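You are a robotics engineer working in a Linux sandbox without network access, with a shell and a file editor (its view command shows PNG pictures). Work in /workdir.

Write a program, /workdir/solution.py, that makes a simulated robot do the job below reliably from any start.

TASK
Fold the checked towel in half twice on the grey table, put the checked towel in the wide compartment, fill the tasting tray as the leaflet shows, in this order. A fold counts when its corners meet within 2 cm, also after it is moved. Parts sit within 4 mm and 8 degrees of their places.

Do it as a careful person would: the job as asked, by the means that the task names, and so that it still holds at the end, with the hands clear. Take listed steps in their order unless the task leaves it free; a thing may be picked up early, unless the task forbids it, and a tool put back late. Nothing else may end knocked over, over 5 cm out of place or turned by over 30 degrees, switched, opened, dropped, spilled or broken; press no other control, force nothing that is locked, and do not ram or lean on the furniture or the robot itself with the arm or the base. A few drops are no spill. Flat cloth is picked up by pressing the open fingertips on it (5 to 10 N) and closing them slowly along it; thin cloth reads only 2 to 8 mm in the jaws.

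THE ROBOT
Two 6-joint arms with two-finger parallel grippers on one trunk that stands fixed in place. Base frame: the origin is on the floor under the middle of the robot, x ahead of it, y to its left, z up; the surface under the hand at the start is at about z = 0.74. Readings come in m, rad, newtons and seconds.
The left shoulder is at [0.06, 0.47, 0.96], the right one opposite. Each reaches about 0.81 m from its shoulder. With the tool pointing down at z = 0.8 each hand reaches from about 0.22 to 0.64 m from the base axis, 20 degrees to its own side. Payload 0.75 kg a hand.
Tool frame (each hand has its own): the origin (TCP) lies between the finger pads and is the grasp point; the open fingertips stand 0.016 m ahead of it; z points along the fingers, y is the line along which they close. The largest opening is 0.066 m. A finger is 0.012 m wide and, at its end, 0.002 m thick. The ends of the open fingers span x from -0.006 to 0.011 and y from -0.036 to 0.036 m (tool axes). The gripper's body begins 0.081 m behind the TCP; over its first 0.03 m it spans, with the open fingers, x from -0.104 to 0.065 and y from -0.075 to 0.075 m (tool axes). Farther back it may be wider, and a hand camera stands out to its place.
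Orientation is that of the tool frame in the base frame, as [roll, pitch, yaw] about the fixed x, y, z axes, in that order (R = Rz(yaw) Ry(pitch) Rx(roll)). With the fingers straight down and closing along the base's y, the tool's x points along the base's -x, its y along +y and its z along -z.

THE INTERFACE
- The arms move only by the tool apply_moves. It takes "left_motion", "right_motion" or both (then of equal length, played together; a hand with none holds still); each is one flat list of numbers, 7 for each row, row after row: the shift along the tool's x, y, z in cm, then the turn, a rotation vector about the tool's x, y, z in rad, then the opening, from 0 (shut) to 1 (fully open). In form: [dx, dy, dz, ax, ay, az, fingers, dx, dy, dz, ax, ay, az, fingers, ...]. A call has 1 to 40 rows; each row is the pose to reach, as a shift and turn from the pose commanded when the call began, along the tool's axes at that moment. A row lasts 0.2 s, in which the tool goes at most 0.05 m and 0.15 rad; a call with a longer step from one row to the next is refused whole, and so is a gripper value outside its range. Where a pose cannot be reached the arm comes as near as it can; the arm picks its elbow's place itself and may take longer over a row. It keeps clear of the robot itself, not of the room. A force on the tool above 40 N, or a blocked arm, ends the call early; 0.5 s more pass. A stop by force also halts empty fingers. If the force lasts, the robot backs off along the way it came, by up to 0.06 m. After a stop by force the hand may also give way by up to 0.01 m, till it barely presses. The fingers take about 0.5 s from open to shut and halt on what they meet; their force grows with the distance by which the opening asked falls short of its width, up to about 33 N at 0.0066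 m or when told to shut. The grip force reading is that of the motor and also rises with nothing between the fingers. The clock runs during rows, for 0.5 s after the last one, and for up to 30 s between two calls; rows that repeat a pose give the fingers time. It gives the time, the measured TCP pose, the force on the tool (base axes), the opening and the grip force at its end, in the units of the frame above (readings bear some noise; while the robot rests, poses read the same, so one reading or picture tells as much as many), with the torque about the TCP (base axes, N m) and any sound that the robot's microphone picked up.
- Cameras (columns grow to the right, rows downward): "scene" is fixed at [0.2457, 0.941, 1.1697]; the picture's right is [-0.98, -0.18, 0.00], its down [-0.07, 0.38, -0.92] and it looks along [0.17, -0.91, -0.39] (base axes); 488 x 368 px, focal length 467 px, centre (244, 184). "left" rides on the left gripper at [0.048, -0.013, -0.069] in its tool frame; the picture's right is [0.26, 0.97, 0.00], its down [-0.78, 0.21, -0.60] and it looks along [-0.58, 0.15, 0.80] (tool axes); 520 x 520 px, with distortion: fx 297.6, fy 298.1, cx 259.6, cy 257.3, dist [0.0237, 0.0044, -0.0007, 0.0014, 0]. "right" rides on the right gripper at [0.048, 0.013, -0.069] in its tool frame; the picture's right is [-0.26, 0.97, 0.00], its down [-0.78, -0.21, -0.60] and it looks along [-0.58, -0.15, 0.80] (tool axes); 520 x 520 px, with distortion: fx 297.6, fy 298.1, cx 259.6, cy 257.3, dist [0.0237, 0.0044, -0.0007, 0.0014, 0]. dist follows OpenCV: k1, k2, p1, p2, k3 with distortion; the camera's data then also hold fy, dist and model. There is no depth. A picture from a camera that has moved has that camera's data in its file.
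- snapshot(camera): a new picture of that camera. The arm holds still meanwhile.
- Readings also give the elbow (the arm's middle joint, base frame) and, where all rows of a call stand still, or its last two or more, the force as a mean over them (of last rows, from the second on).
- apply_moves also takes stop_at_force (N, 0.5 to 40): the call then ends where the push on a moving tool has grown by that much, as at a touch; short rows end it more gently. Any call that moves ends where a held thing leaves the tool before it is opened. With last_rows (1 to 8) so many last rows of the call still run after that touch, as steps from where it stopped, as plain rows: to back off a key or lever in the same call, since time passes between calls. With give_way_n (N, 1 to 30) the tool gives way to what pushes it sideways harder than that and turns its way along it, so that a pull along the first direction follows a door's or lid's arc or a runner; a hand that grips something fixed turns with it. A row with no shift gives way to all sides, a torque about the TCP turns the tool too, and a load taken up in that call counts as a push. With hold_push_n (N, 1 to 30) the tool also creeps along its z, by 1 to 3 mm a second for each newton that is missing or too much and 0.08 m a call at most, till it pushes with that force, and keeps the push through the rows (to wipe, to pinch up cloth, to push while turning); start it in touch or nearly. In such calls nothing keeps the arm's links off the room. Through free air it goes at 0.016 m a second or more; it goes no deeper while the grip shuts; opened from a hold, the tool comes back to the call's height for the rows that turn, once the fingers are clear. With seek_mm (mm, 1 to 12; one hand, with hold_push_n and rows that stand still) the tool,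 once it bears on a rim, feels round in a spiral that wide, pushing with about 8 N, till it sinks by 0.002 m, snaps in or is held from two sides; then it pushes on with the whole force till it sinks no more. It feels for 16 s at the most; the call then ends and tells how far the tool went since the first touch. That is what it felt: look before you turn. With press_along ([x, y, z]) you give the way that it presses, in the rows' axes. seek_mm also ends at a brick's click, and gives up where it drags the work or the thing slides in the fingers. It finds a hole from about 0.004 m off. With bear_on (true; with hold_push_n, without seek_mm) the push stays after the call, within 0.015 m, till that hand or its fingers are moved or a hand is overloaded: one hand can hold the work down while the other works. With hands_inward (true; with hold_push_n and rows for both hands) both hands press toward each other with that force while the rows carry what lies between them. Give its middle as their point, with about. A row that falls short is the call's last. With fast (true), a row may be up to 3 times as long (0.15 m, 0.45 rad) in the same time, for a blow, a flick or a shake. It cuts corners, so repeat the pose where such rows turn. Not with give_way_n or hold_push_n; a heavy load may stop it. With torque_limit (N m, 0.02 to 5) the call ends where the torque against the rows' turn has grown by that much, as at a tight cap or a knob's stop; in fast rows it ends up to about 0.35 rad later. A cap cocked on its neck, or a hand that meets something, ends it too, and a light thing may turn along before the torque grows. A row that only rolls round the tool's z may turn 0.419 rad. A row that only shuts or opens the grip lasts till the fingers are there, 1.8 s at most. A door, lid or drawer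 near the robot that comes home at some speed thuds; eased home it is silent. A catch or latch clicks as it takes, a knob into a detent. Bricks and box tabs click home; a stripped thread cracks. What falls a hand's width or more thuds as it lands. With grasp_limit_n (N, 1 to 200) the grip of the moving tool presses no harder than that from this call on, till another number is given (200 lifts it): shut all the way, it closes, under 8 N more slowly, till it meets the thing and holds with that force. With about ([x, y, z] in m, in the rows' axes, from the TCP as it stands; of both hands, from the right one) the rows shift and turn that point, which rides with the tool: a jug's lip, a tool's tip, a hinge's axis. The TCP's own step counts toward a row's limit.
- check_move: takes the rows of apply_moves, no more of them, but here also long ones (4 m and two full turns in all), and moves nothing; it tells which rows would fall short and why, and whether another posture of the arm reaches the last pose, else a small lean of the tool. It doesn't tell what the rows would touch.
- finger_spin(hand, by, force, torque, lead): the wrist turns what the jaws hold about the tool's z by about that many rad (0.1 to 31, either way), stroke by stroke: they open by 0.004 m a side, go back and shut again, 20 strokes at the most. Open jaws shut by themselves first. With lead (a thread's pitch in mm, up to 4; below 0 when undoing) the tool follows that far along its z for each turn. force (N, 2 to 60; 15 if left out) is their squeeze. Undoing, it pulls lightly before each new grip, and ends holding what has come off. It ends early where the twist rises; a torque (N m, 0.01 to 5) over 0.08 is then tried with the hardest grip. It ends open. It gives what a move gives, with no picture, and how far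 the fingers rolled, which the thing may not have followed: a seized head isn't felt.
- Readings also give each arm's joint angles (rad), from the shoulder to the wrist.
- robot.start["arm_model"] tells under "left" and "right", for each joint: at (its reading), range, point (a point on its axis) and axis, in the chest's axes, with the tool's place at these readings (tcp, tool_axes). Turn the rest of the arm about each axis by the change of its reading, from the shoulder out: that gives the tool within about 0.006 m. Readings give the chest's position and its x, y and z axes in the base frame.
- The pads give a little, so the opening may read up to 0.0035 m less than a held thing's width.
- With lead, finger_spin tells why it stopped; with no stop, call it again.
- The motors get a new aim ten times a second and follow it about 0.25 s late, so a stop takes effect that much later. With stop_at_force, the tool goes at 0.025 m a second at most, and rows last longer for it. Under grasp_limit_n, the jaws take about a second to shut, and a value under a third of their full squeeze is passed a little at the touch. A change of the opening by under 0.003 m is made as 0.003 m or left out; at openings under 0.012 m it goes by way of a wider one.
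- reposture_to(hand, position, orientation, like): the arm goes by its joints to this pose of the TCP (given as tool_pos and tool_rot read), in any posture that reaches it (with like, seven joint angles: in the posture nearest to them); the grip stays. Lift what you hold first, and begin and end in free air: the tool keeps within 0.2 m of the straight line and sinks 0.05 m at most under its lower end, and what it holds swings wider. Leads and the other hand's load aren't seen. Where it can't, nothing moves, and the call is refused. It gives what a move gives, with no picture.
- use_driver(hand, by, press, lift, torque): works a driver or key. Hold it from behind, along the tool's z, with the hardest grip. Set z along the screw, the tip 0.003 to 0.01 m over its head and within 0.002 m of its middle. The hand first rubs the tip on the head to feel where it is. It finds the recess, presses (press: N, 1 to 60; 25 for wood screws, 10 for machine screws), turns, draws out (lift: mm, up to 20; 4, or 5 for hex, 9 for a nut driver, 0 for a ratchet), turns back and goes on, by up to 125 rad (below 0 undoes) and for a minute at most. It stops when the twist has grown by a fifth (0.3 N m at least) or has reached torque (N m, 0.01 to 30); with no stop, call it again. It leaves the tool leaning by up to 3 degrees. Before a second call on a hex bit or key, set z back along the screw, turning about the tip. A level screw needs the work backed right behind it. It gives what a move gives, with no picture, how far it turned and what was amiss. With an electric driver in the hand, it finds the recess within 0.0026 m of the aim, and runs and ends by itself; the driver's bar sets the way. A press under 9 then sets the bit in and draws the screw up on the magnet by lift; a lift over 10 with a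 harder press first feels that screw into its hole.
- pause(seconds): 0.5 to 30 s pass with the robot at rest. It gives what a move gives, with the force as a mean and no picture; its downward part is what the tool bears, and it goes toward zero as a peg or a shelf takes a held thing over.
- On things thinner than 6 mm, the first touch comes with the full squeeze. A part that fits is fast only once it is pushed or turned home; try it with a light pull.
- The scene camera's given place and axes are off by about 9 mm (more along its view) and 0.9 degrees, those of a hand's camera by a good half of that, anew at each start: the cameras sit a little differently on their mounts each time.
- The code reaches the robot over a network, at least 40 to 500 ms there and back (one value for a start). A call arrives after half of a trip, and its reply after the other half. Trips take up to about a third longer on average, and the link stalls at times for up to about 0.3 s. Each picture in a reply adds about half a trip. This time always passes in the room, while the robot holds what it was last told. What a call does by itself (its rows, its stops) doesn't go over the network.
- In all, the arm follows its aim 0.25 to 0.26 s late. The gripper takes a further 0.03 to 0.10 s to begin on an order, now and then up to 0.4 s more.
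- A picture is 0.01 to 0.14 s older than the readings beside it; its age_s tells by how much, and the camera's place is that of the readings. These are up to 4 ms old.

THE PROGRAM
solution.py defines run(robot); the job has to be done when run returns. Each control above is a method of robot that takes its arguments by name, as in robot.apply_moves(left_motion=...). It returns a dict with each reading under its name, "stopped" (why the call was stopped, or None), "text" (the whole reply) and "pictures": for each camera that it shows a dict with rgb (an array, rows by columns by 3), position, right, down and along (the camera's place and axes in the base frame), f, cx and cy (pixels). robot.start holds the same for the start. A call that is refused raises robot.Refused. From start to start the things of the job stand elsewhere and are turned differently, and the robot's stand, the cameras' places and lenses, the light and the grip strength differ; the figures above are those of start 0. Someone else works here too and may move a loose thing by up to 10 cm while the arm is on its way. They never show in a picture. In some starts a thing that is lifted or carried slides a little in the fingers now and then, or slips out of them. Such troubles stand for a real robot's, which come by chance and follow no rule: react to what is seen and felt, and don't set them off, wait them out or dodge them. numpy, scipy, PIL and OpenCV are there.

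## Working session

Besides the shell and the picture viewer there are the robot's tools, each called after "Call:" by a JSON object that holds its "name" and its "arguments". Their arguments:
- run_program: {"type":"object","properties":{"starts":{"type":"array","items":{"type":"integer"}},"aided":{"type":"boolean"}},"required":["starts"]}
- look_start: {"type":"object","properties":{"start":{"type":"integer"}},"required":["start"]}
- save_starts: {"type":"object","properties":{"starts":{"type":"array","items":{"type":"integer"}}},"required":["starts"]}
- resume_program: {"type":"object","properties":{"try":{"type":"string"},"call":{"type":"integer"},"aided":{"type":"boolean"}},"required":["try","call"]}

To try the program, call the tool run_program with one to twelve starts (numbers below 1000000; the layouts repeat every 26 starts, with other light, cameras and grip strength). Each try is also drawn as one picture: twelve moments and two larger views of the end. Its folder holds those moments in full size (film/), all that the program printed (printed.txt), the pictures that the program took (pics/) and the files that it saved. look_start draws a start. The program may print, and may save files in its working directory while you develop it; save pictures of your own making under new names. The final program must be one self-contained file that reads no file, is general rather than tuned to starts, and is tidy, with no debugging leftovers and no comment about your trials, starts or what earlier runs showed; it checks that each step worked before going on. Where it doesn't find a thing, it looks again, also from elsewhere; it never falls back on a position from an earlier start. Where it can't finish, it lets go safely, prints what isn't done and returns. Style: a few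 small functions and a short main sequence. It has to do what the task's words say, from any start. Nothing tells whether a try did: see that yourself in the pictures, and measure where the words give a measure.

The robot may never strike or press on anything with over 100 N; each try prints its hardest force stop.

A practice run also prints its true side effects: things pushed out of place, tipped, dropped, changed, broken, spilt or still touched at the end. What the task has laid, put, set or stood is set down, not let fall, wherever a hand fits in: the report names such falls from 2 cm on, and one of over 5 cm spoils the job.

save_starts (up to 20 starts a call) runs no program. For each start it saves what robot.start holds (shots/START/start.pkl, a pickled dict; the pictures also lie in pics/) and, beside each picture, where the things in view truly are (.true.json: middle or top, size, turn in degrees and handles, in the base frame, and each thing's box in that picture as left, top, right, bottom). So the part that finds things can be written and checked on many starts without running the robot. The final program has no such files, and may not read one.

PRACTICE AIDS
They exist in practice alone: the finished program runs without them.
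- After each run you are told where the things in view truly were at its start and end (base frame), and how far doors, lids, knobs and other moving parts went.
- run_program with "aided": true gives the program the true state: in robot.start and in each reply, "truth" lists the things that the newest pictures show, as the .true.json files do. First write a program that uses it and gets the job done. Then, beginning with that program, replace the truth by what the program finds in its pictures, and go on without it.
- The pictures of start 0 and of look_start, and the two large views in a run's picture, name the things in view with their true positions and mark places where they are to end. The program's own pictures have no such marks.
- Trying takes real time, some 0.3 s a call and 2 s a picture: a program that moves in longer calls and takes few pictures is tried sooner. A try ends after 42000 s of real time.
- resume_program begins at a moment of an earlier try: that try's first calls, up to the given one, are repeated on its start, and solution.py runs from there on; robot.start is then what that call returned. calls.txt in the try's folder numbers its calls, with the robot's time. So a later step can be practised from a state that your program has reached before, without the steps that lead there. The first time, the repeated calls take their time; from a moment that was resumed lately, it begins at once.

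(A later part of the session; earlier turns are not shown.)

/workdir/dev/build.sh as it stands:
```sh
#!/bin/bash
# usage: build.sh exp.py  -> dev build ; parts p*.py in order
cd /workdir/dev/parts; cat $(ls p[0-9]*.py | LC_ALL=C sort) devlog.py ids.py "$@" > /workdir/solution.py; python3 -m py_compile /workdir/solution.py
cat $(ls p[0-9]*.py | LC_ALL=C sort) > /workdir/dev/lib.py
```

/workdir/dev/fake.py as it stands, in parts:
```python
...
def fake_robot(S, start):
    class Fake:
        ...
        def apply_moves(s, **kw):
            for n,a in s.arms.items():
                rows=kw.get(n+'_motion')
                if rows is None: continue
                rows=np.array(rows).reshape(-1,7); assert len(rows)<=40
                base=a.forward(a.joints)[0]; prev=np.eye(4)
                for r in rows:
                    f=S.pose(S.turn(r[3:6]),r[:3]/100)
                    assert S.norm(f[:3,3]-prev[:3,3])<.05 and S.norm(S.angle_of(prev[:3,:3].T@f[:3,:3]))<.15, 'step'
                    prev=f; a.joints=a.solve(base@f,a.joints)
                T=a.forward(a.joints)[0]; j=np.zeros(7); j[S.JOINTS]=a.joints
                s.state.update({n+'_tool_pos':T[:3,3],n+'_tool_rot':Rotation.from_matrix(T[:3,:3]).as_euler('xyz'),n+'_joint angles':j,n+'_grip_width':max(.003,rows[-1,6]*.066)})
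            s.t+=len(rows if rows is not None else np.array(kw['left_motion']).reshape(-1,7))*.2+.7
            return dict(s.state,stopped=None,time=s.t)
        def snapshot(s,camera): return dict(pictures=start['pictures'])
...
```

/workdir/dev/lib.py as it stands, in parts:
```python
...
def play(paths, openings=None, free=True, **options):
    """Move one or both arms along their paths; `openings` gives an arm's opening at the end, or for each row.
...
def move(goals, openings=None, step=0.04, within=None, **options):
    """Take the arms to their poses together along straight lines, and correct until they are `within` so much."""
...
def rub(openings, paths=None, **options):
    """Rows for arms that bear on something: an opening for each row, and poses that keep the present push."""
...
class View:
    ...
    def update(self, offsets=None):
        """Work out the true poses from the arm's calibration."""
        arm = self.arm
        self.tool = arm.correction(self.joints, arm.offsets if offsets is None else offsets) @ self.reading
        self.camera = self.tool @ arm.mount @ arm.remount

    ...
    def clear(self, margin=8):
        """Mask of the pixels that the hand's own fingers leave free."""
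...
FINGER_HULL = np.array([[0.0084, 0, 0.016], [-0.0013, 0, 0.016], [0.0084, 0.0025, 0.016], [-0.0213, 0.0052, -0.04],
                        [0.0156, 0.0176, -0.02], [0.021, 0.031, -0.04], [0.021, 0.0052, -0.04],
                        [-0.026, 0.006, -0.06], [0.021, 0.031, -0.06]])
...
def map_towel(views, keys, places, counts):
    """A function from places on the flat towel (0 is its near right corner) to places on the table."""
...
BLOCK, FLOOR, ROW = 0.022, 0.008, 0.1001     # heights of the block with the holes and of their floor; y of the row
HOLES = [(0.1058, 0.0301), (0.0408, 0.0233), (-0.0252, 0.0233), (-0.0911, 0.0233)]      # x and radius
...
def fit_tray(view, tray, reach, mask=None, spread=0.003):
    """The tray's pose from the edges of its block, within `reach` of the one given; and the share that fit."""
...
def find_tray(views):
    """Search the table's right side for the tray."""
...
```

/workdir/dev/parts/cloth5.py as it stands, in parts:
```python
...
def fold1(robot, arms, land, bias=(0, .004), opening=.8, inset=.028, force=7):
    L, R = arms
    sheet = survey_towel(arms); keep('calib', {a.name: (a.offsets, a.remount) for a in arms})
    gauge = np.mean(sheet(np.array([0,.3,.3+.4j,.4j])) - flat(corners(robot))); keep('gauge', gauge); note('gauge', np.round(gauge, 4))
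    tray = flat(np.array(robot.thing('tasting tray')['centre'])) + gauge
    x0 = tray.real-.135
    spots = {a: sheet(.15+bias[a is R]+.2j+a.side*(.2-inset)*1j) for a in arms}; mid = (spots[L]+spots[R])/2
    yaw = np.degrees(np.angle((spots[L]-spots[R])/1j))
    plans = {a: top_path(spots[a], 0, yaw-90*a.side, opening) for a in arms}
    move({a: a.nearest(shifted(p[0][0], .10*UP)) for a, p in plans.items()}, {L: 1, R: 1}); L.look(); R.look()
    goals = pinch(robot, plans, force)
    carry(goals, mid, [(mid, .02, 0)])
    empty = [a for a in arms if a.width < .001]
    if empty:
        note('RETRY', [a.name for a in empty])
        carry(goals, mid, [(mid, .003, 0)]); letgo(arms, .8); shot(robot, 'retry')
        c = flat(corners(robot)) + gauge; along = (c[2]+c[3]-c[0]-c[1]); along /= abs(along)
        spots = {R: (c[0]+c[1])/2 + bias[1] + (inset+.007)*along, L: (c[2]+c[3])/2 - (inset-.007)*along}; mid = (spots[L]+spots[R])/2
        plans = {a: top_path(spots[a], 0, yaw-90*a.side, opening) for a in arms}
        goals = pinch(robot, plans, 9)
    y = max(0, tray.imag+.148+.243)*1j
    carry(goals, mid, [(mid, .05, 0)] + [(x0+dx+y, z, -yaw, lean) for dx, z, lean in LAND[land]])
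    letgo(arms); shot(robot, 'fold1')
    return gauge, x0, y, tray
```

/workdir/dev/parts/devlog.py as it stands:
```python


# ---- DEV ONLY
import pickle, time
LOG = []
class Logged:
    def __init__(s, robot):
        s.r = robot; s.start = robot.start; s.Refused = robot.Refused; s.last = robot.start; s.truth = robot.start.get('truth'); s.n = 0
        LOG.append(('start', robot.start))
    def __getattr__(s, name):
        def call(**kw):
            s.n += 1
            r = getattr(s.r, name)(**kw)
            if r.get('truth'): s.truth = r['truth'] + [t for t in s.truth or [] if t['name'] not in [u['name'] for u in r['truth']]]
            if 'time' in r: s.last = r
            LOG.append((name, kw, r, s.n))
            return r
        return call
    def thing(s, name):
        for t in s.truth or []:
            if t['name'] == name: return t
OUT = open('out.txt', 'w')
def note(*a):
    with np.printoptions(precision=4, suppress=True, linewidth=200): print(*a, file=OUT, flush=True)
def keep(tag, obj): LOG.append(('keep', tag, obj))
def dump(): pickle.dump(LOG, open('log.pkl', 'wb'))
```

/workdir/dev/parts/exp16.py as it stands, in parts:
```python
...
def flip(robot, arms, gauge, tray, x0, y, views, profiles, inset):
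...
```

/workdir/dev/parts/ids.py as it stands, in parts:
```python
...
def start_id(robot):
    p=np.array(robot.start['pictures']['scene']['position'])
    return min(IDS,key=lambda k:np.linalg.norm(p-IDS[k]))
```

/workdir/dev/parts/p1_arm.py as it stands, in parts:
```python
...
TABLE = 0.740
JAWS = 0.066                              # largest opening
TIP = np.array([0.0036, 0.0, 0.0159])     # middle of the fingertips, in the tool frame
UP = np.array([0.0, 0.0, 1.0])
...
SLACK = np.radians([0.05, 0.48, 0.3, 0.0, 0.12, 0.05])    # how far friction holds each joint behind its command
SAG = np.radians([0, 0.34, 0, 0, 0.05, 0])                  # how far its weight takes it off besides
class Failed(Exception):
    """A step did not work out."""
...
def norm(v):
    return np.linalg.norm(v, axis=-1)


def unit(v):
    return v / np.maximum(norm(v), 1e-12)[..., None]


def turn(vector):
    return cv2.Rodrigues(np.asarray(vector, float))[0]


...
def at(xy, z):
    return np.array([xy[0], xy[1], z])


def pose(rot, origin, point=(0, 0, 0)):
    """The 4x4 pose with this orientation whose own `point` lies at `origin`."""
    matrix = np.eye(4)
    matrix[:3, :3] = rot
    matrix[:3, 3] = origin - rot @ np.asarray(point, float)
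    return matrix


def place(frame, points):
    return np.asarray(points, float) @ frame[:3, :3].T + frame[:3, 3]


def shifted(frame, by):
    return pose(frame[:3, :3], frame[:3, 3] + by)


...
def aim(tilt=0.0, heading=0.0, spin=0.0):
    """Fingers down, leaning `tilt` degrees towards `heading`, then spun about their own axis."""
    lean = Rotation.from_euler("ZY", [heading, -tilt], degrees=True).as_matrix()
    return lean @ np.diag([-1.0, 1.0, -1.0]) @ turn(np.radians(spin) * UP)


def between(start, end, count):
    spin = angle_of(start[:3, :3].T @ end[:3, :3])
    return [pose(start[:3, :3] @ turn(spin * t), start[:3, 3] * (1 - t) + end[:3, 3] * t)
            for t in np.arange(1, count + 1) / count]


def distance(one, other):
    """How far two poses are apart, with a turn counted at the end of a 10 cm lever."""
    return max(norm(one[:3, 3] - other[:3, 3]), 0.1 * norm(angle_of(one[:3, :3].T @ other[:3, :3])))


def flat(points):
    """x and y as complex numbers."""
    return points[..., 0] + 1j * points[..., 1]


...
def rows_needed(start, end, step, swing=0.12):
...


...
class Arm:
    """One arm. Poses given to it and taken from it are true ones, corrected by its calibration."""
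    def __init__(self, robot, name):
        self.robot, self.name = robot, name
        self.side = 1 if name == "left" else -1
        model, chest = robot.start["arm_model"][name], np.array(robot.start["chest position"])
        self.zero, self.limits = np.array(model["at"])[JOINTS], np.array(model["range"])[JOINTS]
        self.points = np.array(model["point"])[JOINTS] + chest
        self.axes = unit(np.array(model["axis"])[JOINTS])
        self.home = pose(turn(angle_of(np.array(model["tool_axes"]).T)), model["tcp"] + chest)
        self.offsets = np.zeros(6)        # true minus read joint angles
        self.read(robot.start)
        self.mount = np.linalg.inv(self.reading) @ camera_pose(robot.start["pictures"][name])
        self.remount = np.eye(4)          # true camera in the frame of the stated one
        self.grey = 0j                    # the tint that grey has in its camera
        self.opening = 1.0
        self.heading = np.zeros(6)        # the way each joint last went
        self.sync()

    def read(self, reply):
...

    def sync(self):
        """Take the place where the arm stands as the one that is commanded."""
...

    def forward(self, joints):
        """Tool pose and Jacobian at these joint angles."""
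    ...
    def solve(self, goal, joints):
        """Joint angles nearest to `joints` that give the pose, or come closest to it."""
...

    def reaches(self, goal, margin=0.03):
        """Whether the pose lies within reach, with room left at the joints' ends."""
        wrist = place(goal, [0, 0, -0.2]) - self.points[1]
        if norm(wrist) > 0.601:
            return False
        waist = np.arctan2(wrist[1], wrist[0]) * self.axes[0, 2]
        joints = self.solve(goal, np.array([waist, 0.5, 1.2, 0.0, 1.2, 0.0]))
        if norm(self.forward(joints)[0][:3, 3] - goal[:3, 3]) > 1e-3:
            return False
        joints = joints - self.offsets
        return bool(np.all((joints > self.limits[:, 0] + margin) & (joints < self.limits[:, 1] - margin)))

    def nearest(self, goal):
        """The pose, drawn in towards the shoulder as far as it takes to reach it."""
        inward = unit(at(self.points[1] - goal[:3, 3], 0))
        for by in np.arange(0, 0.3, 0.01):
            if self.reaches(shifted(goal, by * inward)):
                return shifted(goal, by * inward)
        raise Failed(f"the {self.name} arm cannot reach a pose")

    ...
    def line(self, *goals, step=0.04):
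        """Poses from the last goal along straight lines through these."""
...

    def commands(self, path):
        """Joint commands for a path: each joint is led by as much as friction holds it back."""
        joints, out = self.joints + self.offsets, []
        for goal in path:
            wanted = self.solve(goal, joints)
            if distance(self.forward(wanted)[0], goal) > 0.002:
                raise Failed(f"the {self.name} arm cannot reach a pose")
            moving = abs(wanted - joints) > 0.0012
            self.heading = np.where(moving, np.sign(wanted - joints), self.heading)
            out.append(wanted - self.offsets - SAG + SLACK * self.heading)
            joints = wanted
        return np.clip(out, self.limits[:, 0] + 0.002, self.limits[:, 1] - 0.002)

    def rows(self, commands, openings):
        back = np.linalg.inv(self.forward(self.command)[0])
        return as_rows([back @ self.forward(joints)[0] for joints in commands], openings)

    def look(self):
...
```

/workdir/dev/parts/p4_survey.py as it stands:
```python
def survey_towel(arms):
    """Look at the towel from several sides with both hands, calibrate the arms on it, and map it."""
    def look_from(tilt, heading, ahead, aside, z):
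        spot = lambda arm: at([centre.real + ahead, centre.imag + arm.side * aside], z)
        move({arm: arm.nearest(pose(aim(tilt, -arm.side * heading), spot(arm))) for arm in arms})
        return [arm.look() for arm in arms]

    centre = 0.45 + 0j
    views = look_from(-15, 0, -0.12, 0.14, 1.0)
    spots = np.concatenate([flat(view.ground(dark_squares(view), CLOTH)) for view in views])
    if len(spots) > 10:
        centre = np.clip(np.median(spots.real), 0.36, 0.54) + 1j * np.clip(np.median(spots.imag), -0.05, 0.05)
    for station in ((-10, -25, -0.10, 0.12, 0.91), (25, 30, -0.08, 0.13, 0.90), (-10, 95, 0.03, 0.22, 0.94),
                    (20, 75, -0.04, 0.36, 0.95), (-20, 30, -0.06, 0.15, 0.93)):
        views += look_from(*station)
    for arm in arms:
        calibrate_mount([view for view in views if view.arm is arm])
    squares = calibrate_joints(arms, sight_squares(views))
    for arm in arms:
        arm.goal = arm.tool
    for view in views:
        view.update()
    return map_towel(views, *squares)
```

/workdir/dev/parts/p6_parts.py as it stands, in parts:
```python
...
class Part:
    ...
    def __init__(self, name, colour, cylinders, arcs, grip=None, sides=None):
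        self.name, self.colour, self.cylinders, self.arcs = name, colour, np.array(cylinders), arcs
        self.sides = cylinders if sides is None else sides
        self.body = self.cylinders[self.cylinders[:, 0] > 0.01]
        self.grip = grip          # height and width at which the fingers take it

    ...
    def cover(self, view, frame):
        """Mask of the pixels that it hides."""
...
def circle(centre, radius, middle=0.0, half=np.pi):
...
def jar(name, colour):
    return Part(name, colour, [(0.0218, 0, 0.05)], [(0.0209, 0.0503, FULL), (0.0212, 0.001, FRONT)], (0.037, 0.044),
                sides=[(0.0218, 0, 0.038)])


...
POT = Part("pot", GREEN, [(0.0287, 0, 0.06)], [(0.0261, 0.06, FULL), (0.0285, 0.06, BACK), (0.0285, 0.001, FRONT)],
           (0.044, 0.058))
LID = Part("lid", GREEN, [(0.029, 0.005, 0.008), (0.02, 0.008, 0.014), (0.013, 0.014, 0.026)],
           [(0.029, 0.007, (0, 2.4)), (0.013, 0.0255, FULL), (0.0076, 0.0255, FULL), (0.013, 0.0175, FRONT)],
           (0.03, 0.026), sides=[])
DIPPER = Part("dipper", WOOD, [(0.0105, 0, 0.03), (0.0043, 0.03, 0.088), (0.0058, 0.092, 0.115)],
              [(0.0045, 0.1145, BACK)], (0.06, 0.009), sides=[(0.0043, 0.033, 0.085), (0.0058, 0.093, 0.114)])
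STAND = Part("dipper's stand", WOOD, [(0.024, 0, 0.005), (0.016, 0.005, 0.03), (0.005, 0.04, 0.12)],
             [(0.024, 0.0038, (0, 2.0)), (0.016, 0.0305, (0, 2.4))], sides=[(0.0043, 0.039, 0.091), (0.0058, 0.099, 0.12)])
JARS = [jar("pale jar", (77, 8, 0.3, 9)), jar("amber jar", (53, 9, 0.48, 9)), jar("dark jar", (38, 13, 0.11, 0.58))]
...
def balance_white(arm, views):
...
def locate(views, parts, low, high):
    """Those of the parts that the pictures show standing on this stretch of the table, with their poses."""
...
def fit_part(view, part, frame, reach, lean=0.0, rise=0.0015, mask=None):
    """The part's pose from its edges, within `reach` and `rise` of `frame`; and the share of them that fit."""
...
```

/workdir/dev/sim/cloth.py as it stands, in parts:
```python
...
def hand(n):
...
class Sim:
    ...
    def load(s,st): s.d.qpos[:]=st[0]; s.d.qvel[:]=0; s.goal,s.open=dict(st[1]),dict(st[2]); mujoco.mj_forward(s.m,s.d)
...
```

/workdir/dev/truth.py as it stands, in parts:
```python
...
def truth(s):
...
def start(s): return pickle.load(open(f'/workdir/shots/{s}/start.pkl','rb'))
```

```bash
cd /workdir/dev; python3 - <<'E'
import re
p='parts/p6_parts.py'; s=open(p).read()
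s=s.replace("self.grip = grip          # height and width at which the fingers take it","self.grip = grip          # how low the fingertips go to take it, and how wide it is there")
s=s.replace("(0.037, 0.044)","(0.026, 0.044)").replace("(0.044, 0.058))","(0.033, 0.058))").replace("(0.03, 0.026), sides=[])","(0.0185, 0.026), sides=[])")
s=s.replace("(0.06, 0.009), sides","(0.094, 0.011), sides")
s=s.replace("(0.016, 0.0305, (0, 2.4))], sides=[(0.0043, 0.039, 0.091), (0.0058, 0.099, 0.12)])","(0.016, 0.0305, (0, 2.4))], (0.049, 0.009),\n             sides=[(0.0043, 0.039, 0.091), (0.0058, 0.099, 0.12)])")
open(p,'w').write(s)
p='parts/p4_survey.py'; s=open(p).read()
s=s.replace("""        arm.goal = arm.tool
    for view in views:
        view.update()
    return map_towel(views, *squares)""","""        arm.goal = arm.tool
    for view in views:
        view.update()
    for arm in arms:
        balance_white(arm, views)
    return map_towel(views, *squares), views""")
open(p,'w').write(s)
p='parts/cloth5.py'; s=open(p).read()
s=s.replace("sheet = survey_towel(arms);","sheet, robot.views = survey_towel(arms);")
open(p,'w').write(s)
E
cat > parts/p8_hands.py <<'E'


# ---------------------------------------------------------------- handling the parts

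HAND = [((-0.025, -0.075, -0.111), (0.025, 0.075, -0.081)), ((-0.104, -0.025, -0.14), (-0.025, 0.025, -0.085)),
        ((0.025, -0.03, -0.1), (0.065, 0.03, -0.063)), ((-0.035, -0.035, -0.25), (0.035, 0.035, -0.111))]
TOES = np.array([[0.0084, 0, 0.0159], [-0.0013, 0, 0.0159]])
FITS = 0.3                # least share of a part's edges that have to fit


def hand_points(width):
    """Points that fill the hand, in the tool frame: those of its body and those of its fingers."""
    boxes = [np.stack(np.meshgrid(*(np.linspace(a, b, int((b - a) / 0.02) + 2) for a, b in zip(low, high))), -1)
             for low, high in HAND]
    finger = (FINGER_HULL[:, None] + (FINGER_HULL - FINGER_HULL[:, None]) / 2).reshape(-1, 3) + [0, width / 2, 0]
    return np.vstack([box.reshape(-1, 3) for box in boxes]), np.vstack([finger, finger * [1, -1, 1]])


def room(points, things):
    """How near these points come to any of the standing things."""
    least = 1.0
    for part, frame in things.items():
        own = points.reshape(-1, 3) - frame[:3, 3]
        for radius, _, top in part.cylinders:
            least = min(least, np.maximum(norm(own[:, :2]) - radius, own[:, 2] - top).min())
    return least


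def bearing(arm, point):
    """The direction in degrees from the arm's shoulder to a point."""
    return np.angle(flat(point - arm.points[1]), deg=True)


def upright(foot, heading=0.0):
    return pose(turn(np.radians(heading) * UP), foot)


def hold(part, tilt):
    """The part's pose in the frame of a tool that holds it and leans so much."""
    tool = pose(aim(tilt), np.zeros(3), TIP - (0.005 if part is LID else 0.011) * UP)
    return np.linalg.inv(shifted(tool, (part.grip[0] - place(tool, TOES)[:, 2].min()) * UP))


def opening_for(part):
    return min(1.0, (part.grip[1] + 0.022) / JAWS)


def backed(tool, by):
    """The pose from which the fingers come in."""
    return shifted(tool, by * unit(UP - 2 * tool[:3, 2]))


def plan_grasp(arm, part, foot, things, tilts):
    """Tilt and heading with which the hand can take the part and touch nothing else; the first tilt is best."""
    body, fingers = hand_points(opening_for(part) * JAWS)
    options = []
    for tilt in tilts:
        for swing in range(-75, 76, 15):
            heading = bearing(arm, foot) + swing
            tool = upright(foot, heading) @ np.linalg.inv(hold(part, tilt))
            gap = min(room(place(backed(tool, by), np.vstack([body, fingers])), things) for by in (0, 0.025, 0.05))
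            gap = min(gap, place(tool, body)[:, 2].min() - TABLE)
            options.append((abs(tilt - tilts[0]) + abs(swing) / 4 + 6000 * max(0.018 - gap, 0), tilt, heading, tool))
    for _, tilt, heading, tool in sorted(options, key=lambda option: option[0]):
        if all(arm.reaches(goal) for goal in (tool, backed(tool, 0.06), shifted(tool, 0.045 * UP))):
            return tilt, heading
    raise Failed(f"the {part.name} is out of the {arm.name} hand's reach")


def checked(reply):
    if reply["stopped"]:
        raise Failed(reply["stopped"])


def travel(arm, goal, things, opening=None, within=None):
    """Take the hand and what it holds over the things to a pose."""
    points = np.vstack(hand_points(JAWS))
    if arm.load:
        points = np.vstack([points] + [place(arm.grip, circle([0, 0, z], radius)[0]) for radius, z, _ in arm.load.cylinders])
    best = (-np.inf,)
    for level in max(arm.goal[2, 3], goal[2, 3]) + np.arange(0, 0.17, 0.02):
        raised = [shifted(end, (level - end[2, 3]) * UP) for end in (arm.goal, goal)]
        stops = [arm.nearest(stop) for stop in raised[:1] + between(*raised, 4)]
        gap = room(np.array([place(stop, points) for one, other in zip(stops, stops[1:])
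                             for stop in between(one, other, 5)]), things)
        best = max(best, (gap, stops), key=lambda pair: pair[0])
        if gap > 0.015:
            break
    path = arm.line(*best[1], goal, step=0.035) + [goal]
    checked(play({arm: path}, {arm: [arm.opening if opening is None else opening] * len(path)}))
    if within and distance(arm.tool, goal) > within:
        checked(move({arm: goal}, within=within))


def free_pixels(view, things):
    """Mask of the pixels that neither the fingers nor these things hide."""
    mask = view.clear(3)
    for part, frame in things.items():
        mask &= ~part.cover(view, frame)
    return mask


def close_on(arm, part, frame, grip, lean=0.0):
    """From where the part is in view, go in on it and shut the fingers; `grip` is its pose in the hand to be."""
    for by, reach in ((0.02, 0.01), (0, 0.003)):
        view = arm.look()
        seen, share = fit_part(view, part, frame, reach, lean, 0.004 if lean else 0.0015)
        trace("close", view, part, frame, seen, share)
        if share < FITS:
            raise Failed(f"the {part.name} is not where it was seen")
        frame = seen
        checked(move({arm: backed(frame @ np.linalg.inv(grip), by)}, step=0.014, within=0.0012 if not by else None))
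    rub({arm: [*np.linspace(arm.opening, part.grip[1] / JAWS - 0.06, 4)[1:], 0, 0]})
    trace("shut", arm.width, arm.squeeze, arm.force)
    if abs(arm.width - part.grip[1] + 0.001) > 0.004:
        raise Failed(f"the fingers missed the {part.name}")
    arm.load, arm.grip = part, np.linalg.inv(arm.tool) @ frame


def check_grip(arm, view=None):
    """Find how the part sits in the hand."""
    view = view or arm.look()
    frame, share = fit_part(view, arm.load, view.tool @ arm.grip, 0.003, 0.03, 0.003)
    trace("held", view, arm.load, view.tool @ arm.grip, frame, share)
    if share > FITS:
        arm.grip = np.linalg.inv(view.tool) @ frame


def holding(arm, frame):
    """The pose of the hand that brings the part in it to this one."""
    return frame @ np.linalg.inv(arm.grip)


def take(arm, part, things, tilts):
    """Take a part that stands on the table, and lift it a little."""
    others = {other: frame for other, frame in things.items() if other is not part}
    tilt, heading = plan_grasp(arm, part, things[part][:3, 3], others, tilts)
    frame, grip = upright(things[part][:3, 3], heading), hold(part, tilt)
    travel(arm, backed(frame @ np.linalg.inv(grip), 0.06), things, opening_for(part))
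    close_on(arm, part, frame, grip)
    if part is STAND:
        arm.load, arm.grip = DIPPER, arm.grip @ upright(0.006 * UP)
    else:
        del things[part]
    checked(move({arm: shifted(arm.goal, (0.036 if part is STAND else 0.012) * UP)}, step=0.01))
    check_grip(arm)


def let_go(arm, away):
    """Open the fingers and take the hand off the part to a pose."""
    rub({arm: np.linspace(arm.width / JAWS, opening_for(arm.load), 4)[1:]})
    arm.load = None
    checked(move({arm: arm.nearest(away)}, step=0.02))


def set_down(arm, frame, things):
    """Stand the part in the hand on the table."""
    part = arm.load
    travel(arm, holding(arm, shifted(frame, 0.012 * UP)), things)
    checked(move({arm: holding(arm, shifted(frame, -0.001 * UP))}, step=0.005, free=False))
    things[part] = upright(at((arm.tool @ arm.grip)[:3, 3], TABLE))
    trace("set", (arm.tool @ arm.grip)[:3, 3] - frame[:3, 3], arm.force)
    let_go(arm, backed(arm.goal, 0.06))
E
cat > parts/p9_fill.py <<'E'


# ---------------------------------------------------------------- filling the tray

TILTS = [20, 15, 10, 5, 25, 30, 35, 40, 45, 50, 55, 60, 65]
POT_FLOOR, LID_SEAT = 0.004, 0.055        # heights in the pot at which the dipper's and the lid's feet rest


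def look_over(left, parts):
    """Find the parts on the table's left side."""
    views = []
    for tilt, heading, spot in ((-15, 0, (0.31, 0.33, 1.0)), (0, -30, (0.42, 0.42, 0.96)), (-5, -10, (0.52, 0.3, 0.98))):
        move({left: left.nearest(pose(aim(tilt, heading), np.array(spot)))}, {left: 1})
        views.append(left.look())
    return locate(views, parts, (0.2, 0.08), (0.86, 0.6))


def stand_by(left, things):
    travel(left, pose(aim(20, -40), np.array([0.4, 0.26, 0.92])), things, 1.0)


def hand_over(left, right, spot, things):
    """Pass the dipper from the left hand to the right."""
    frame = shifted(upright(spot, -90), 0.025 * UP)
    travel(left, holding(left, frame), things, within=0.003)
    frame, grip = left.tool @ left.grip @ upright(np.zeros(3), 180), hold(DIPPER, 25)
    travel(right, backed(frame @ np.linalg.inv(grip), 0.05), things, opening_for(DIPPER))
    close_on(right, DIPPER, frame, grip, 0.03)
    let_go(left, shifted(left.goal, np.array([0, 0.07, 0.01])))
    check_grip(right)


def fetch(arms, part, spot, things):
    """Get a part into the right hand."""
    left, right = arms
    if part is DIPPER:
        take(left, STAND, things, [65, 70, 60])
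        hand_over(left, right, spot, things)
    else:
        take(left, part, things, TILTS)
        set_down(left, upright(spot, bearing(left, spot)), things)
    stand_by(left, things)
    if part is not DIPPER:
        take(right, part, things, TILTS[:6] if part is not JARS[-1] else [10, 15, 20])


def lower_into(arm, seat, depth):
    """Lower the part in the hand from just above an opening of this depth to its seat in it."""
    above = lambda by: holding(arm, shifted(seat, by * UP))
    height = lambda: (arm.tool @ arm.grip)[2, 3] - seat[2, 3]
    checked(move({arm: above(depth + 0.003)}, step=0.01, within=0.0007))
    trace("over", (arm.tool @ arm.grip)[:3, 3] - seat[:3, 3], arm.force)
    move({arm: above(max(depth - 0.008, -0.002))}, step=0.004, free=False)
    trace("in", (arm.tool @ arm.grip)[:3, 3] - seat[:3, 3], arm.force)
    if height() > depth - 0.004:
        down = [round(float(v), 3) for v in -arm.tool[2, :3]]
        reply = rub({arm: [0] * 3}, hold_push_n=5, press_along=down, seek_mm=5)
        arm.sync()
        trace("seek", (arm.tool @ arm.grip)[:3, 3] - seat[:3, 3], arm.force, reply["text"][:300])
    if height() > 0.0015:
        move({arm: shifted(arm.tool, -(height() + 0.002) * UP)}, step=0.005, free=False)
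    trace("down", (arm.tool @ arm.grip)[:3, 3] - seat[:3, 3], arm.force)


def into_hole(arm, hole, tray, things):
    """Stand the part in the hand in one of the tray's holes. Gives the tray's pose."""
    seat = lambda: upright(place(tray, [HOLES[hole][0], ROW, FLOOR]))
    for aside, high, reach in ((0.05, 0.03, 0.01), (0, 0.022, 0.002)):
        travel(arm, holding(arm, shifted(seat(), np.array([0, aside, high]))), things)
        view = arm.look()
        check_grip(arm, view)
        seen, share = fit_tray(view, tray, reach, free_pixels(view, {**things, arm.load: view.tool @ arm.grip}))
        trace("tray", view, None, tray, seen, share)
        if share > 0.5:
            tray = seen
    lower_into(arm, seat(), BLOCK - FLOOR)
    things[arm.load] = seat()
    let_go(arm, shifted(arm.tool, 0.06 * UP))
    return tray


def into_pot(arm, things):
    """Stand the dipper in the socket in the pot."""
    pot = things[POT]
    for aside in (0.045, 0):
        travel(arm, holding(arm, shifted(pot, np.array([0, aside, 0.075]))), things)
        view = arm.look()
        check_grip(arm, view)
        seen, share = fit_part(view, POT, pot, 0.004, mask=free_pixels(view, {DIPPER: view.tool @ arm.grip}))
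        trace("pot", view, POT, pot, seen, share)
        if share > FITS:
            pot = upright(seen[:3, 3])
    lower_into(arm, shifted(pot, POT_FLOOR * UP), 0.015)
    things[POT], things[DIPPER] = pot, shifted(pot, POT_FLOOR * UP)
    let_go(arm, shifted(arm.tool, 0.05 * UP))


def onto_pot(arm, things):
    """Thread the lid over the dipper and seat it on the pot."""
    dipper = things[DIPPER]
    for aside, high in ((0.045, 0.13), (0, 0.165)):
        travel(arm, arm.nearest(holding(arm, shifted(things[DIPPER], np.array([0, aside, high])))), things)
        view = arm.look()
        check_grip(arm, view)
        seen, share = fit_part(view, DIPPER, dipper, 0.008, 0.03, mask=free_pixels(view, {LID: view.tool @ arm.grip}))
        trace("dipper", view, DIPPER, dipper, seen, share)
        if share > FITS:
            dipper = seen
    top = place(dipper, [0, 0, 0.115])
    checked(move({arm: holding(arm, upright(top + 0.005 * UP))}, step=0.015, within=0.0007))
    checked(move({arm: holding(arm, upright(top - 0.012 * UP))}, step=0.004, free=False))
    trace("thread", (arm.tool @ arm.grip)[:3, 3] - top, arm.force)
    checked(move({arm: holding(arm, shifted(things[POT], (LID_SEAT + 0.012) * UP))}, step=0.008))
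    lower_into(arm, shifted(things[POT], LID_SEAT * UP), 0.005)
    things[LID] = shifted(things[POT], LID_SEAT * UP)
    let_go(arm, shifted(arm.tool, 0.07 * UP))
E
python3 - <<'E'
p='parts/p1_arm.py'; s=open(p).read()
s=s.replace("        self.opening = 1.0\n","        self.opening = 1.0\n        self.load = self.grip = None      # the part that it holds, and that part's pose in the tool frame\n")
open(p,'w').write(s)
E
cat >> parts/devlog.py <<'E'
ROBOT = []
NAMES = {'pot':'honey pot','lid':'pot lid','dipper':'honey dipper',"dipper's stand":'honey dipper','pale jar':'pale honey jar','amber jar':'amber honey jar','dark jar':'dark honey jar'}
def mm(v): return np.round(1000*np.asarray(v), 1).tolist()
def trace(tag, *a):
    r = ROBOT[0]
    if a and isinstance(a[0], View):
        v, part, before, after, share = a[:5]
        LOG.append(('keep', 'fit', dict(tag=tag, n=r.n, part=part and part.name, before=before, after=after, share=share, camera=v.camera, tool=v.tool, arm=v.arm.name)))
        pt = [0, 0, .115] if part is DIPPER and tag == 'dipper' else [0, 0, 0] if part else [0, ROW, BLOCK]
        note('  ', tag, v.arm.name[0], r.n, 'd', mm(place(after, pt)-place(before, pt)), 'lean', np.round(np.degrees(after[:2, 2]), 1).tolist(), '%.2f' % share)
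    else: note('  ', tag, r.n, *[mm(x) if isinstance(x, np.ndarray) and abs(x).max() < .2 else np.round(x, 1).tolist() if isinstance(x, np.ndarray) else x for x in a])
E
cat > parts/exp21.py <<'E'
def run(robot):
    sid = start_id(robot); robot = Logged(robot); ROBOT[:] = [robot]
    arms = left, right = Arm(robot, 'left'), Arm(robot, 'right')
    note(sid, time.ctime()[11:19])
    def true(part):
        t = robot.thing(NAMES[part.name]); return t and (mm(t['centre']), {k: t[k] for k in t if k not in ('name', 'centre', 'size', 'box')})
    try:
        sheet, views = survey_towel(arms); keep('calib', {a.name: (a.offsets, a.remount) for a in arms})
        tray = find_tray([v for v in views if v.arm is right])
        move({right: pose(aim(10, 0), at(tray[:3, 3] + [-.03, .1, 0], .93))})
        things = look_over(left, [POT, STAND, LID, *JARS]); note('found', len(things), robot.last['time'])
        spot = np.array([min(tray[0, 3] - .05, .40), -.01, TABLE])
        for part in (POT, DIPPER, LID, *JARS):
            note(part.name, robot.last['time'], true(part))
            try:
                fetch(arms, part, spot, things)
                if part is DIPPER: into_pot(right, things)
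                elif part is LID: onto_pot(right, things)
                else: tray = into_hole(right, ([POT] + JARS).index(part), tray, things)
                right.look(); robot.snapshot(camera='scene'); keep(part.name, 0); note('  END', true(part), mm(robot.thing('tasting tray')['centre']))
            except (Failed, robot.Refused, KeyError) as e:
                import traceback; note('FAIL', repr(e)[:300], [l.split()[-1] for l in traceback.format_exc().split('\n') if 'File' in l])
                for a in arms:
                    a.look(); a.sync()
                robot.snapshot(camera='scene'); keep('fail', 0); note('  FAILED', true(part))
                for a in arms:
                    if a.load and a.width > .003: move({a: shifted(a.goal, -min((a.tool@a.grip)[2, 3]-TABLE, .03)*UP)}, step=.01)
                    rub({a: [1, 1, 1]}); a.load = None; move({a: a.nearest(shifted(a.goal, .1*UP))})
                move({right: pose(aim(10, 0), at(tray[:3, 3] + [-.03, .1, 0], .95))})
                things.update(look_over(left, [STAND] + [p for p in (LID, *JARS) if p in things and things[p][1, 3] > .08]))
    except (Failed, robot.Refused) as e:
        import traceback; note(traceback.format_exc()[-700:])
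    finally:
        dump()
E
./build.sh exp21.py
cat > dry21.py <<'E'
import os,sys,time; sys.path.insert(0,'/workdir'); os.makedirs('/tmp/dry',exist_ok=True)
from fake import *; from truth import *
os.chdir('/tmp/dry'); import solution as S
S.SAG=S.SAG*0; S.SLACK=S.SLACK*0
og=S.plan_grasp
for s in (map(int,sys.argv[1:]) if sys.argv[1:] else range(26)):
    st=start(s); T=truth(s); T.setdefault('tasting tray',dict(name='tasting tray',centre=[.41,-.355,.755])); st['truth']=list(T.values())
    S.survey_towel=lambda arms: (None,[]); S.find_tray=lambda v: S.upright(S.at(T['tasting tray']['centre'],.74))
    S.locate=lambda views,parts,*a: {p:S.upright(S.at(T[S.NAMES[p.name]]['centre'],.74)) for p in parts}
    S.fit_part=lambda v,p,f,*a,**k: (f,1.); S.fit_tray=lambda v,t,*a,**k: (t,1.); S.free_pixels=lambda *a: None
    o=[]
    def pg(arm,part,foot,things,tilts):
        t,h=og(arm,part,foot,things,tilts); tool=S.upright(foot,h)@np.linalg.inv(S.hold(part,t)); b,f=S.hand_points(S.opening_for(part)*.066)
        g=min(S.room(S.place(tool,np.vstack([b,f])),things),S.place(tool,b)[:,2].min()-.74); S.W=part.grip[1]
        if arm.side>0 or t not in(10,20): o.append('%s %d/%d%s'%(part.name[:3],t,h-S.bearing(arm,foot),'(%d)'%(1000*g) if g<.018 else ''))
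        return t,h
    S.plan_grasp=pg
    S.note=lambda *a: print('   ',*a) if 'Trace' in str(a) or 'FAIL'==a[0] else None
    r=fake_robot(S,st); t=time.time(); S.run(r); print(s,round(r.t),round(time.time()-t),*o)
E
sed -i "s/max(.003,rows\[-1,6\]\*.066)/max(getattr(S,'W',.003),rows[-1,6]*.066)/" fake.py; python3 dry21.py
```

```text
0 273 4 pot 25/0 dip 65/-75 lid 20/0 pal 20/0 amb 20/0 dar 20/0
1 280 4 pot 20/0 dip 65/0 lid 20/0 pal 20/0 amb 45/-15(12) dar 20/0
2 280 4 pot 20/0 dip 65/0 lid 20/0 pal 20/0 amb 20/0 dar 20/0
    FAIL Failed('the right arm cannot reach a pose') ['run', 'fetch', 'hand_over', 'travel', 'play', 'commands']
    FAIL KeyError(<solution.Part object at 0x7fdf4cd4b110>) ['run', 'onto_pot']
3 271 4 pot 20/0 dip 65/30 lid 20/0 pal 50/0(13) amb 20/0 dar 60/0(16)
4 276 4 pot 20/0 dip 65/0 lid 20/0 pal 20/0 amb 20/0 dar 20/0
    FAIL Failed('the right arm cannot reach a pose') ['run', 'fetch', 'hand_over', 'travel', 'play', 'commands']
    FAIL KeyError(<solution.Part object at 0x7fdf4cd4b110>) ['run', 'onto_pot']
5 280 5 pot 20/0 dip 65/0 lid 20/0 pal 20/0 amb 20/0 dar 20/0
6 274 4 pot 20/0 dip 65/0 lid 20/0 pal 20/0 amb 20/0 dar 20/0
    FAIL Failed('the right arm cannot reach a pose') ['run', 'fetch', 'hand_over', 'travel', 'play', 'commands']
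    FAIL KeyError(<solution.Part object at 0x7fdf4cd4b110>) ['run', 'onto_pot']
7 270 4 pot 20/-15 dip 65/30 lid 20/0 pal 20/0 amb 20/0 dar 20/0
8 273 4 pot 20/0 dip 60/0 lid 20/0 pal 20/0 amb 20/-29 dar 20/0
    FAIL Failed('the right arm cannot reach a pose') ['run', 'fetch', 'hand_over', 'travel', 'play', 'commands']
    FAIL KeyError(<solution.Part object at 0x7fdf4cd4b110>) ['run', 'onto_pot']
9 270 4 pot 20/0 dip 65/0 lid 20/0 pal 20/0 amb 20/30 dar 20/0
10 277 4 pot 20/0 dip 65/0 lid 20/15 pal 20/0 amb 20/0 dar 20/0
11 279 5 pot 25/0 dip 65/0 lid 20/0 pal 20/0 amb 20/0 dar 20/0
12 278 5 pot 25/0 dip 65/0 lid 20/0 pal 20/0 amb 20/0 dar 20/0
    FAIL Failed('the right arm cannot reach a pose') ['run', 'fetch', 'hand_over', 'travel', 'play', 'commands']
    FAIL KeyError(<solution.Part object at 0x7fdf4cd4b110>) ['run', 'onto_pot']
13 268 4 pot 20/-15 dip 65/30 lid 20/0 pal 20/0 amb 20/0 dar 20/0
14 273 8 pot 20/0 dip 65/0 lid 20/0 pal 20/-15 amb 20/0 dar 30/0
    FAIL Failed('the right arm cannot reach a pose') ['run', 'fetch', 'hand_over', 'travel', 'play', 'commands']
    FAIL KeyError(<solution.Part object at 0x7fdf4cd4b110>) ['run', 'onto_pot']
15 277 4 pot 20/0 dip 65/0 lid 20/0 pal 20/0 amb 20/0 dar 20/0
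16 280 5 pot 20/0 dip 65/0 lid 20/0 pal 20/0 amb 20/0 dar 20/0
    FAIL Failed('the right arm cannot reach a pose') ['run', 'fetch', 'hand_over', 'travel', 'play', 'commands']
    FAIL KeyError(<solution.Part object at 0x7fdf4cd4b110>) ['run', 'onto_pot']
17 261 4 pot 20/0 dip 65/15 lid 20/0 pal 20/15 amb 20/0 dar 25/0
18 271 5 pot 20/0 dip 65/-45 lid 20/0 pal 20/0 amb 20/0 dar 20/0
    FAIL Failed('the right arm cannot reach a pose') ['run', 'fetch', 'hand_over', 'travel', 'play', 'commands']
    FAIL KeyError(<solution.Part object at 0x7fdf4cd4b110>) ['run', 'onto_pot']
19 284 4 pot 20/0 dip 65/0 lid 20/0 pal 20/0 amb 20/0 dar 20/0
    FAIL Failed('the right arm cannot reach a pose') ['run', 'fetch', 'hand_over', 'travel', 'play', 'commands']
    FAIL KeyError(<solution.Part object at 0x7fdf4cd4b110>) ['run', 'onto_pot']
20 269 4 pot 25/0 dip 65/45 lid 20/0 pal 20/0 amb 20/0 dar 20/0
21 272 4 pot 20/0 dip 65/0 lid 20/0 pal 20/0 amb 20/0 dar 20/0
22 276 6 pot 20/0 dip 65/-60 lid 20/0 pal 20/0 amb 20/0 dar 20/0
23 272 5 pot 20/0 dip 65/-15 lid 20/0 pal 30/0 amb 20/0 dar 20/0
24 279 5 pot 20/0 dip 65/0 lid 20/0 pal 20/0 amb 20/0 dar 20/0
25 273 6 pot 20/0 dip 65/-45(15) lid 20/0 pal 20/0 amb 20/0 dar 20/0
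```

```bash
cd /workdir/dev; cat > dbg21.py <<'E'
exec(open('dry21.py').read().replace("    S.note=lambda","""    oc=S.Arm.commands
    def cm(self,path):
        try: return oc(self,path)
        except S.Failed:
            for g in path: print(np.round(g[:3,3],3),np.round(g[:3,2],2),np.round(g[:3,0],2),self.reaches(g))
            raise SystemExit
    S.Arm.commands=cm
    S.note=lambda"""))
E
python3 dbg21.py 3
```

```text
[ 0.568 -0.255  0.891] [ 0.34 -0.   -0.94] [-0.94 -0.   -0.34] True
[ 0.568 -0.255  0.926] [ 0.34 -0.   -0.94] [-0.94 -0.   -0.34] True
[ 0.568 -0.255  0.96 ] [ 0.34 -0.   -0.94] [-0.94 -0.   -0.34] True
[ 0.568 -0.255  0.994] [ 0.34 -0.   -0.94] [-0.94 -0.   -0.34] True
[ 0.567 -0.242  0.994] [ 0.34  0.02 -0.94] [-0.94 -0.1  -0.34] True
[ 0.566 -0.229  0.994] [ 0.33  0.04 -0.94] [-0.92 -0.2  -0.33] True
[ 0.565 -0.215  0.994] [ 0.32  0.06 -0.94] [-0.9  -0.3  -0.33] True
[ 0.564 -0.202  0.994] [ 0.31  0.08 -0.95] [-0.86 -0.39 -0.32] True
[ 0.563 -0.189  0.994] [ 0.3   0.1  -0.95] [-0.82 -0.49 -0.31] True
[ 0.562 -0.176  0.994] [ 0.29  0.11 -0.95] [-0.76 -0.57 -0.3 ] True
[ 0.558 -0.165  0.994] [ 0.27  0.13 -0.95] [-0.7  -0.65 -0.29] True
[ 0.554 -0.154  0.994] [ 0.25  0.14 -0.96] [-0.63 -0.72 -0.27] True
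[ 0.551 -0.143  0.994] [ 0.24  0.15 -0.96] [-0.56 -0.79 -0.26] True
[ 0.547 -0.132  0.994] [ 0.22  0.16 -0.96] [-0.47 -0.85 -0.25] True
[ 0.544 -0.12   0.994] [ 0.2   0.17 -0.97] [-0.39 -0.89 -0.23] True
[ 0.54  -0.109  0.994] [ 0.18  0.17 -0.97] [-0.29 -0.93 -0.22] True
[ 0.531 -0.104  0.994] [ 0.16  0.17 -0.97] [-0.2  -0.96 -0.2 ] True
[ 0.521 -0.099  0.994] [ 0.13  0.17 -0.98] [-0.1  -0.98 -0.19] True
[ 0.512 -0.094  0.994] [ 0.11  0.17 -0.98] [ 0.   -0.99 -0.17] True
[ 0.503 -0.089  0.994] [ 0.09  0.17 -0.98] [ 0.1  -0.98 -0.16] True
[ 0.493 -0.084  0.994] [ 0.07  0.16 -0.98] [ 0.2  -0.97 -0.14] True
[ 0.484 -0.079  0.994] [ 0.05  0.15 -0.99] [ 0.3  -0.94 -0.13] True
[ 0.475 -0.077  0.994] [ 0.03  0.14 -0.99] [ 0.4  -0.91 -0.12] True
[ 0.466 -0.075  0.994] [ 0.02  0.13 -0.99] [ 0.49 -0.87 -0.11] True
[ 0.457 -0.072  0.994] [ 0.    0.12 -0.99] [ 0.57 -0.81 -0.1 ] True
[ 0.448 -0.07   0.994] [-0.01  0.1  -0.99] [ 0.65 -0.75 -0.09] True
[ 0.439 -0.068  0.994] [-0.03  0.08 -1.  ] [ 0.73 -0.68 -0.08] True
[ 0.43  -0.065  0.994] [-0.04  0.07 -1.  ] [ 0.79 -0.61 -0.07] True
[ 0.453 -0.04   0.994] [-0.04  0.07 -1.  ] [ 0.79 -0.61 -0.07] False
[ 0.475 -0.015  0.994] [-0.04  0.07 -1.  ] [ 0.79 -0.61 -0.07] False
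[0.498 0.01  0.994] [-0.04  0.07 -1.  ] [ 0.79 -0.61 -0.07] False
[0.521 0.035 0.994] [-0.04  0.07 -1.  ] [ 0.79 -0.61 -0.07] False
[0.544 0.06  0.994] [-0.04  0.07 -1.  ] [ 0.79 -0.61 -0.07] False
[0.544 0.06  0.994] [-0.04  0.07 -1.  ] [ 0.79 -0.61 -0.07] False
```

```bash
cd /workdir/dev; python3 - <<'E'
p='parts/p1_arm.py'; s=open(p).read()
old=s[s.index("    def reaches(self"):s.index("    def nearest(self")]
new='''    def posture(self, goal, near=np.zeros(6)):
        """True joint angles for the pose, with the wrist little twisted and like `near`; None if out of reach."""
        wrist = place(goal, [0, 0, -0.2]) - self.points[1]
        if norm(wrist) > 0.601:
            return None
        joints = self.solve(goal, np.array([np.arctan2(wrist[1], wrist[0]) * self.axes[0, 2], 0.5, 1.2, 0, 1.2, 0]))
        if distance(self.forward(joints)[0], goal) > 1e-3:
            return None
        both = (np.array([joints, joints * [1, 1, 1, 1, -1, 1] + [0, 0, 0, np.pi, 0, np.pi]]) + np.pi) % (2 * np.pi) - np.pi
        within = [j for j in both if np.all(abs(j - self.offsets - self.limits.mean(1)) < np.ptp(self.limits, axis=1) / 2 - 0.03)]
        return min(within, key=lambda j: abs(j - near)[3:5].sum() + abs(j[3]) / 2, default=None)

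    def reaches(self, goal, bend=0.0):
        """Whether the pose lies within reach, with the wrist bent by so many degrees at least."""
        joints = self.posture(goal)
        return joints is not None and abs(joints[3]) < 2.3 and abs(np.degrees(joints[4])) >= bend

'''
s=s.replace(old,new)
old=s[s.index("    def commands(self"):s.index("    def rows(self")]
new='''    def swing(self, *goals, step=0.035):
        """Joint angles from the present ones evenly through those of these poses, which spares the wrist a flip."""
        path = [self.solve(self.goal, self.joints + self.offsets)]
        for goal in goals:
            end = self.posture(goal, path[-1])
            if end is None:
                raise Failed(f"the {self.name} arm cannot reach a pose")
            count = max(rows_needed(self.forward(path[-1])[0], goal, step), int(abs(end - path[-1]).max() / 0.2))
            path += list(np.linspace(path[-1], end, count + 1)[1:])
        return path[1:]

    def commands(self, path):
        """Joint commands for a path of poses or joint angles; each joint is led by as much as friction holds it back."""
        joints, out = self.joints + self.offsets, []
        for goal in path:
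            wanted = goal if goal.ndim == 1 else self.solve(goal, joints)
            if goal.ndim == 2 and distance(self.forward(wanted)[0], goal) > 0.002:
                raise Failed(f"the {self.name} arm cannot reach a pose")
            moving = abs(wanted - joints) > 0.0012
            self.heading = np.where(moving, np.sign(wanted - joints), self.heading)
            out.append(wanted - self.offsets - SAG + SLACK * self.heading)
            joints = wanted
        return np.clip(out, self.limits[:, 0] + 0.002, self.limits[:, 1] - 0.002)

'''
s=s.replace(old,new); open(p,'w').write(s)
p='parts/p8_hands.py'; s=open(p).read()
old=s[s.index("    best = (-np.inf,)\n    for level"):s.index("    checked(play({arm: path}")]
new='''    best = (-np.inf,)
    for level in max(arm.goal[2, 3], goal[2, 3]) + np.arange(0, 0.17, 0.02):
        raised = [arm.nearest(shifted(end, (level - end[2, 3]) * UP)) for end in (arm.goal, goal)]
        across = arm.swing(*raised)[len(arm.swing(raised[0])):]
        swept = np.array([place(arm.forward(joints)[0], points) for joints in across])
        gap = min(room(swept, things), swept[..., 2].min() - floor + 0.015)
        best = max(best, (gap, raised), key=lambda pair: pair[0])
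        if gap > 0.015:
            break
    path = arm.swing(*best[1], goal) + [goal]
'''
s=s.replace(old,new)
s=s.replace('''    best = (-np.inf,)
    for level''','''    best, floor = (-np.inf,), min(max(place(end, points)[:, 2].min() for end in (arm.goal, goal)) - 0.004, TABLE + 0.035)
    for level''')
s=s.replace("if all(arm.reaches(goal) for goal in (tool, backed(tool, 0.06), shifted(tool, 0.045 * UP))):","if all(arm.reaches(goal, BEND) for goal in (tool, backed(tool, 0.06), shifted(tool, 0.045 * UP))):")
s=s.replace("FITS = 0.3 ","BEND = 13                 # degrees by which the wrist stays bent for fine work; a straight one turns wildly\nFITS = 0.3 ")
s=s.replace('''def set_down(arm, frame, things):
    """Stand the part in the hand on the table."""
    part = arm.load
''','''def set_down(arm, foot, things):
    """Stand the part in the hand on the table."""
    part, frames = arm.load, [upright(foot, bearing(arm, foot) + swing) for swing in (0, -15, -30, -45)]
    frame = next((f for f in frames if all(arm.reaches(backed(holding(arm, f), by), BEND) for by in (0, 0.06))), frames[0])
''')
open(p,'w').write(s)
p='parts/p9_fill.py'; s=open(p).read()
s=s.replace("set_down(left, upright(spot, bearing(left, spot)), things)","set_down(left, spot, things)")
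s=s.replace("TILTS = [20, 15, 10, 5, 25,","TILTS = [15, 20, 10, 5, 0, 25,").replace("TILTS[:6] if part is not JARS[-1] else [10, 15, 20]","[10, 15, 20] if part in JARS else [20, 15, 25]")
open(p,'w').write(s)
E
./build.sh exp21.py; python3 - <<'E'
s=open('/workdir/dev/dry21.py').read()
s=s.replace("    S.note=lambda","""    def sw(self,*g,**k):
        p=osw(self,*g,**k)
        if len(g)==3:
            F=np.array([self.forward(j)[0] for j in p]); j=np.array(p); stat.append((abs(j[:,3]).max(), 0 if not self.load else np.arccos(min(1,(F@self.grip)[:,2,2].min())), 0 if not self.load else (F@self.grip)[:,2,3].max()-.74))
        return p
    S.Arm.swing=sw; stat=[]
    S.note=lambda""").replace("og=S.plan_grasp","og=S.plan_grasp; osw=S.Arm.swing").replace("round(time.time()-t),*o)","round(time.time()-t),*o,np.round(np.max(stat,0)*[57.3,57.3,1000]))")
open('/workdir/dev/dry21.py','w').write(s)
E
python3 dry21.py
```

```text
0 263 5 pot 25/0 dip 65/-75 lid 15/0 pal 15/-14 amb 15/0 dar 15/0 [112.   6. 177.]
1 264 4 pot 15/0 dip 65/0 lid 15/0 pal 10/0 amb 45/-15(12) dar 15/-15 [ 96.   9. 177.]
2 266 4 pot 15/0 dip 65/0 lid 10/-15 pal 15/0 amb 15/0 dar 15/0 [ 86.  10. 177.]
    FAIL Failed("the dark jar is out of the left hand's reach") ['run', 'fetch', 'take', 'pg', 'plan_grasp']
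3 240 4 pot 15/0 dip 65/30 lid 15/0 pal 50/0(13) amb 15/0 [115.  10. 177.]
4 260 4 pot 15/0 dip 65/-15 lid 15/0 pal 15/0 amb 15/0 dar 10/0 [125.   6. 177.]
5 258 4 pot 15/0 dip 65/-15 lid 15/0 pal 15/0 amb 15/0 dar 15/0 [119.   5. 177.]
6 262 4 pot 20/0 dip 65/-15 lid 15/0 pal 15/0 amb 15/0 dar 15/0 [126.   5. 177.]
7 269 4 pot 20/-15 dip 65/30 lid 15/0 pal 5/0 amb 10/0 dar 15/0 [113.  10. 177.]
8 263 4 pot 15/0 dip 65/0 lid 15/0 pal 15/0 amb 15/-29 dar 10/0 [ 86.  10. 177.]
9 261 4 pot 15/0 dip 65/-15 lid 15/0 pal 15/0 amb 15/15(17) dar 10/0 [115.   6. 177.]
10 260 4 pot 15/0 dip 65/-15 lid 15/0 pal 15/0 amb 15/-15 dar 15/-14 [125.   6. 177.]
11 261 4 pot 25/0 dip 65/0 lid 15/0 pal 15/0 amb 15/0 dar 5/0 [ 83.   7. 177.]
12 263 4 pot 25/0 dip 65/0 lid 15/0 pal 15/-15 amb 15/0 dar 15/0 [ 86.  11. 177.]
13 268 4 pot 15/-15(17) dip 65/30 lid 15/-15 pal 15/0 amb 10/0 dar 15/0 [108.   7. 177.]
14 264 4 pot 15/0 dip 65/0 lid 15/0 pal 15/0(17) amb 15/0 dar 30/0 [ 92.  12. 179.]
15 262 4 pot 15/0 dip 65/-15 lid 10/0 pal 15/0 amb 15/0 dar 10/0 [119.   6. 177.]
16 263 4 pot 15/0 dip 65/0 lid 15/0 pal 15/0 amb 15/0 dar 10/0 [ 86.  11. 177.]
17 263 4 pot 15/0 dip 65/15 lid 15/0 pal 15/15 amb 15/0 dar 25/0 [104.   5. 177.]
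18 262 4 pot 10/0 dip 65/-45 lid 15/0 pal 15/0 amb 15/0 dar 15/0 [112.   6. 177.]
19 262 4 pot 15/0 dip 65/-15 lid 15/0 pal 15/0 amb 15/0 dar 15/0 [121.   6. 177.]
20 270 4 pot 25/0 dip 65/45 lid 15/0 pal 15/-15 amb 15/0 dar 15/0 [ 90.   9. 177.]
21 261 4 pot 15/0 dip 65/-15 lid 15/0 pal 10/0 amb 15/0 dar 15/0 [ 89.   6. 177.]
22 264 4 pot 15/0 dip 65/-60 lid 10/0 pal 15/0 amb 10/0 dar 15/0 [112.   6. 177.]
23 262 4 pot 15/0 dip 65/-15 lid 15/0 pal 30/0 amb 15/0 dar 10/0 [ 83.   6. 177.]
24 261 4 pot 15/0 dip 65/-15 lid 10/-15 pal 10/0 amb 15/0 dar 15/0 [125.   6. 177.]
25 265 4 pot 15/0 dip 65/-45(15) lid 15/0 pal 15/0 amb 20/0 dar 15/0 [104.   5. 177.]
```

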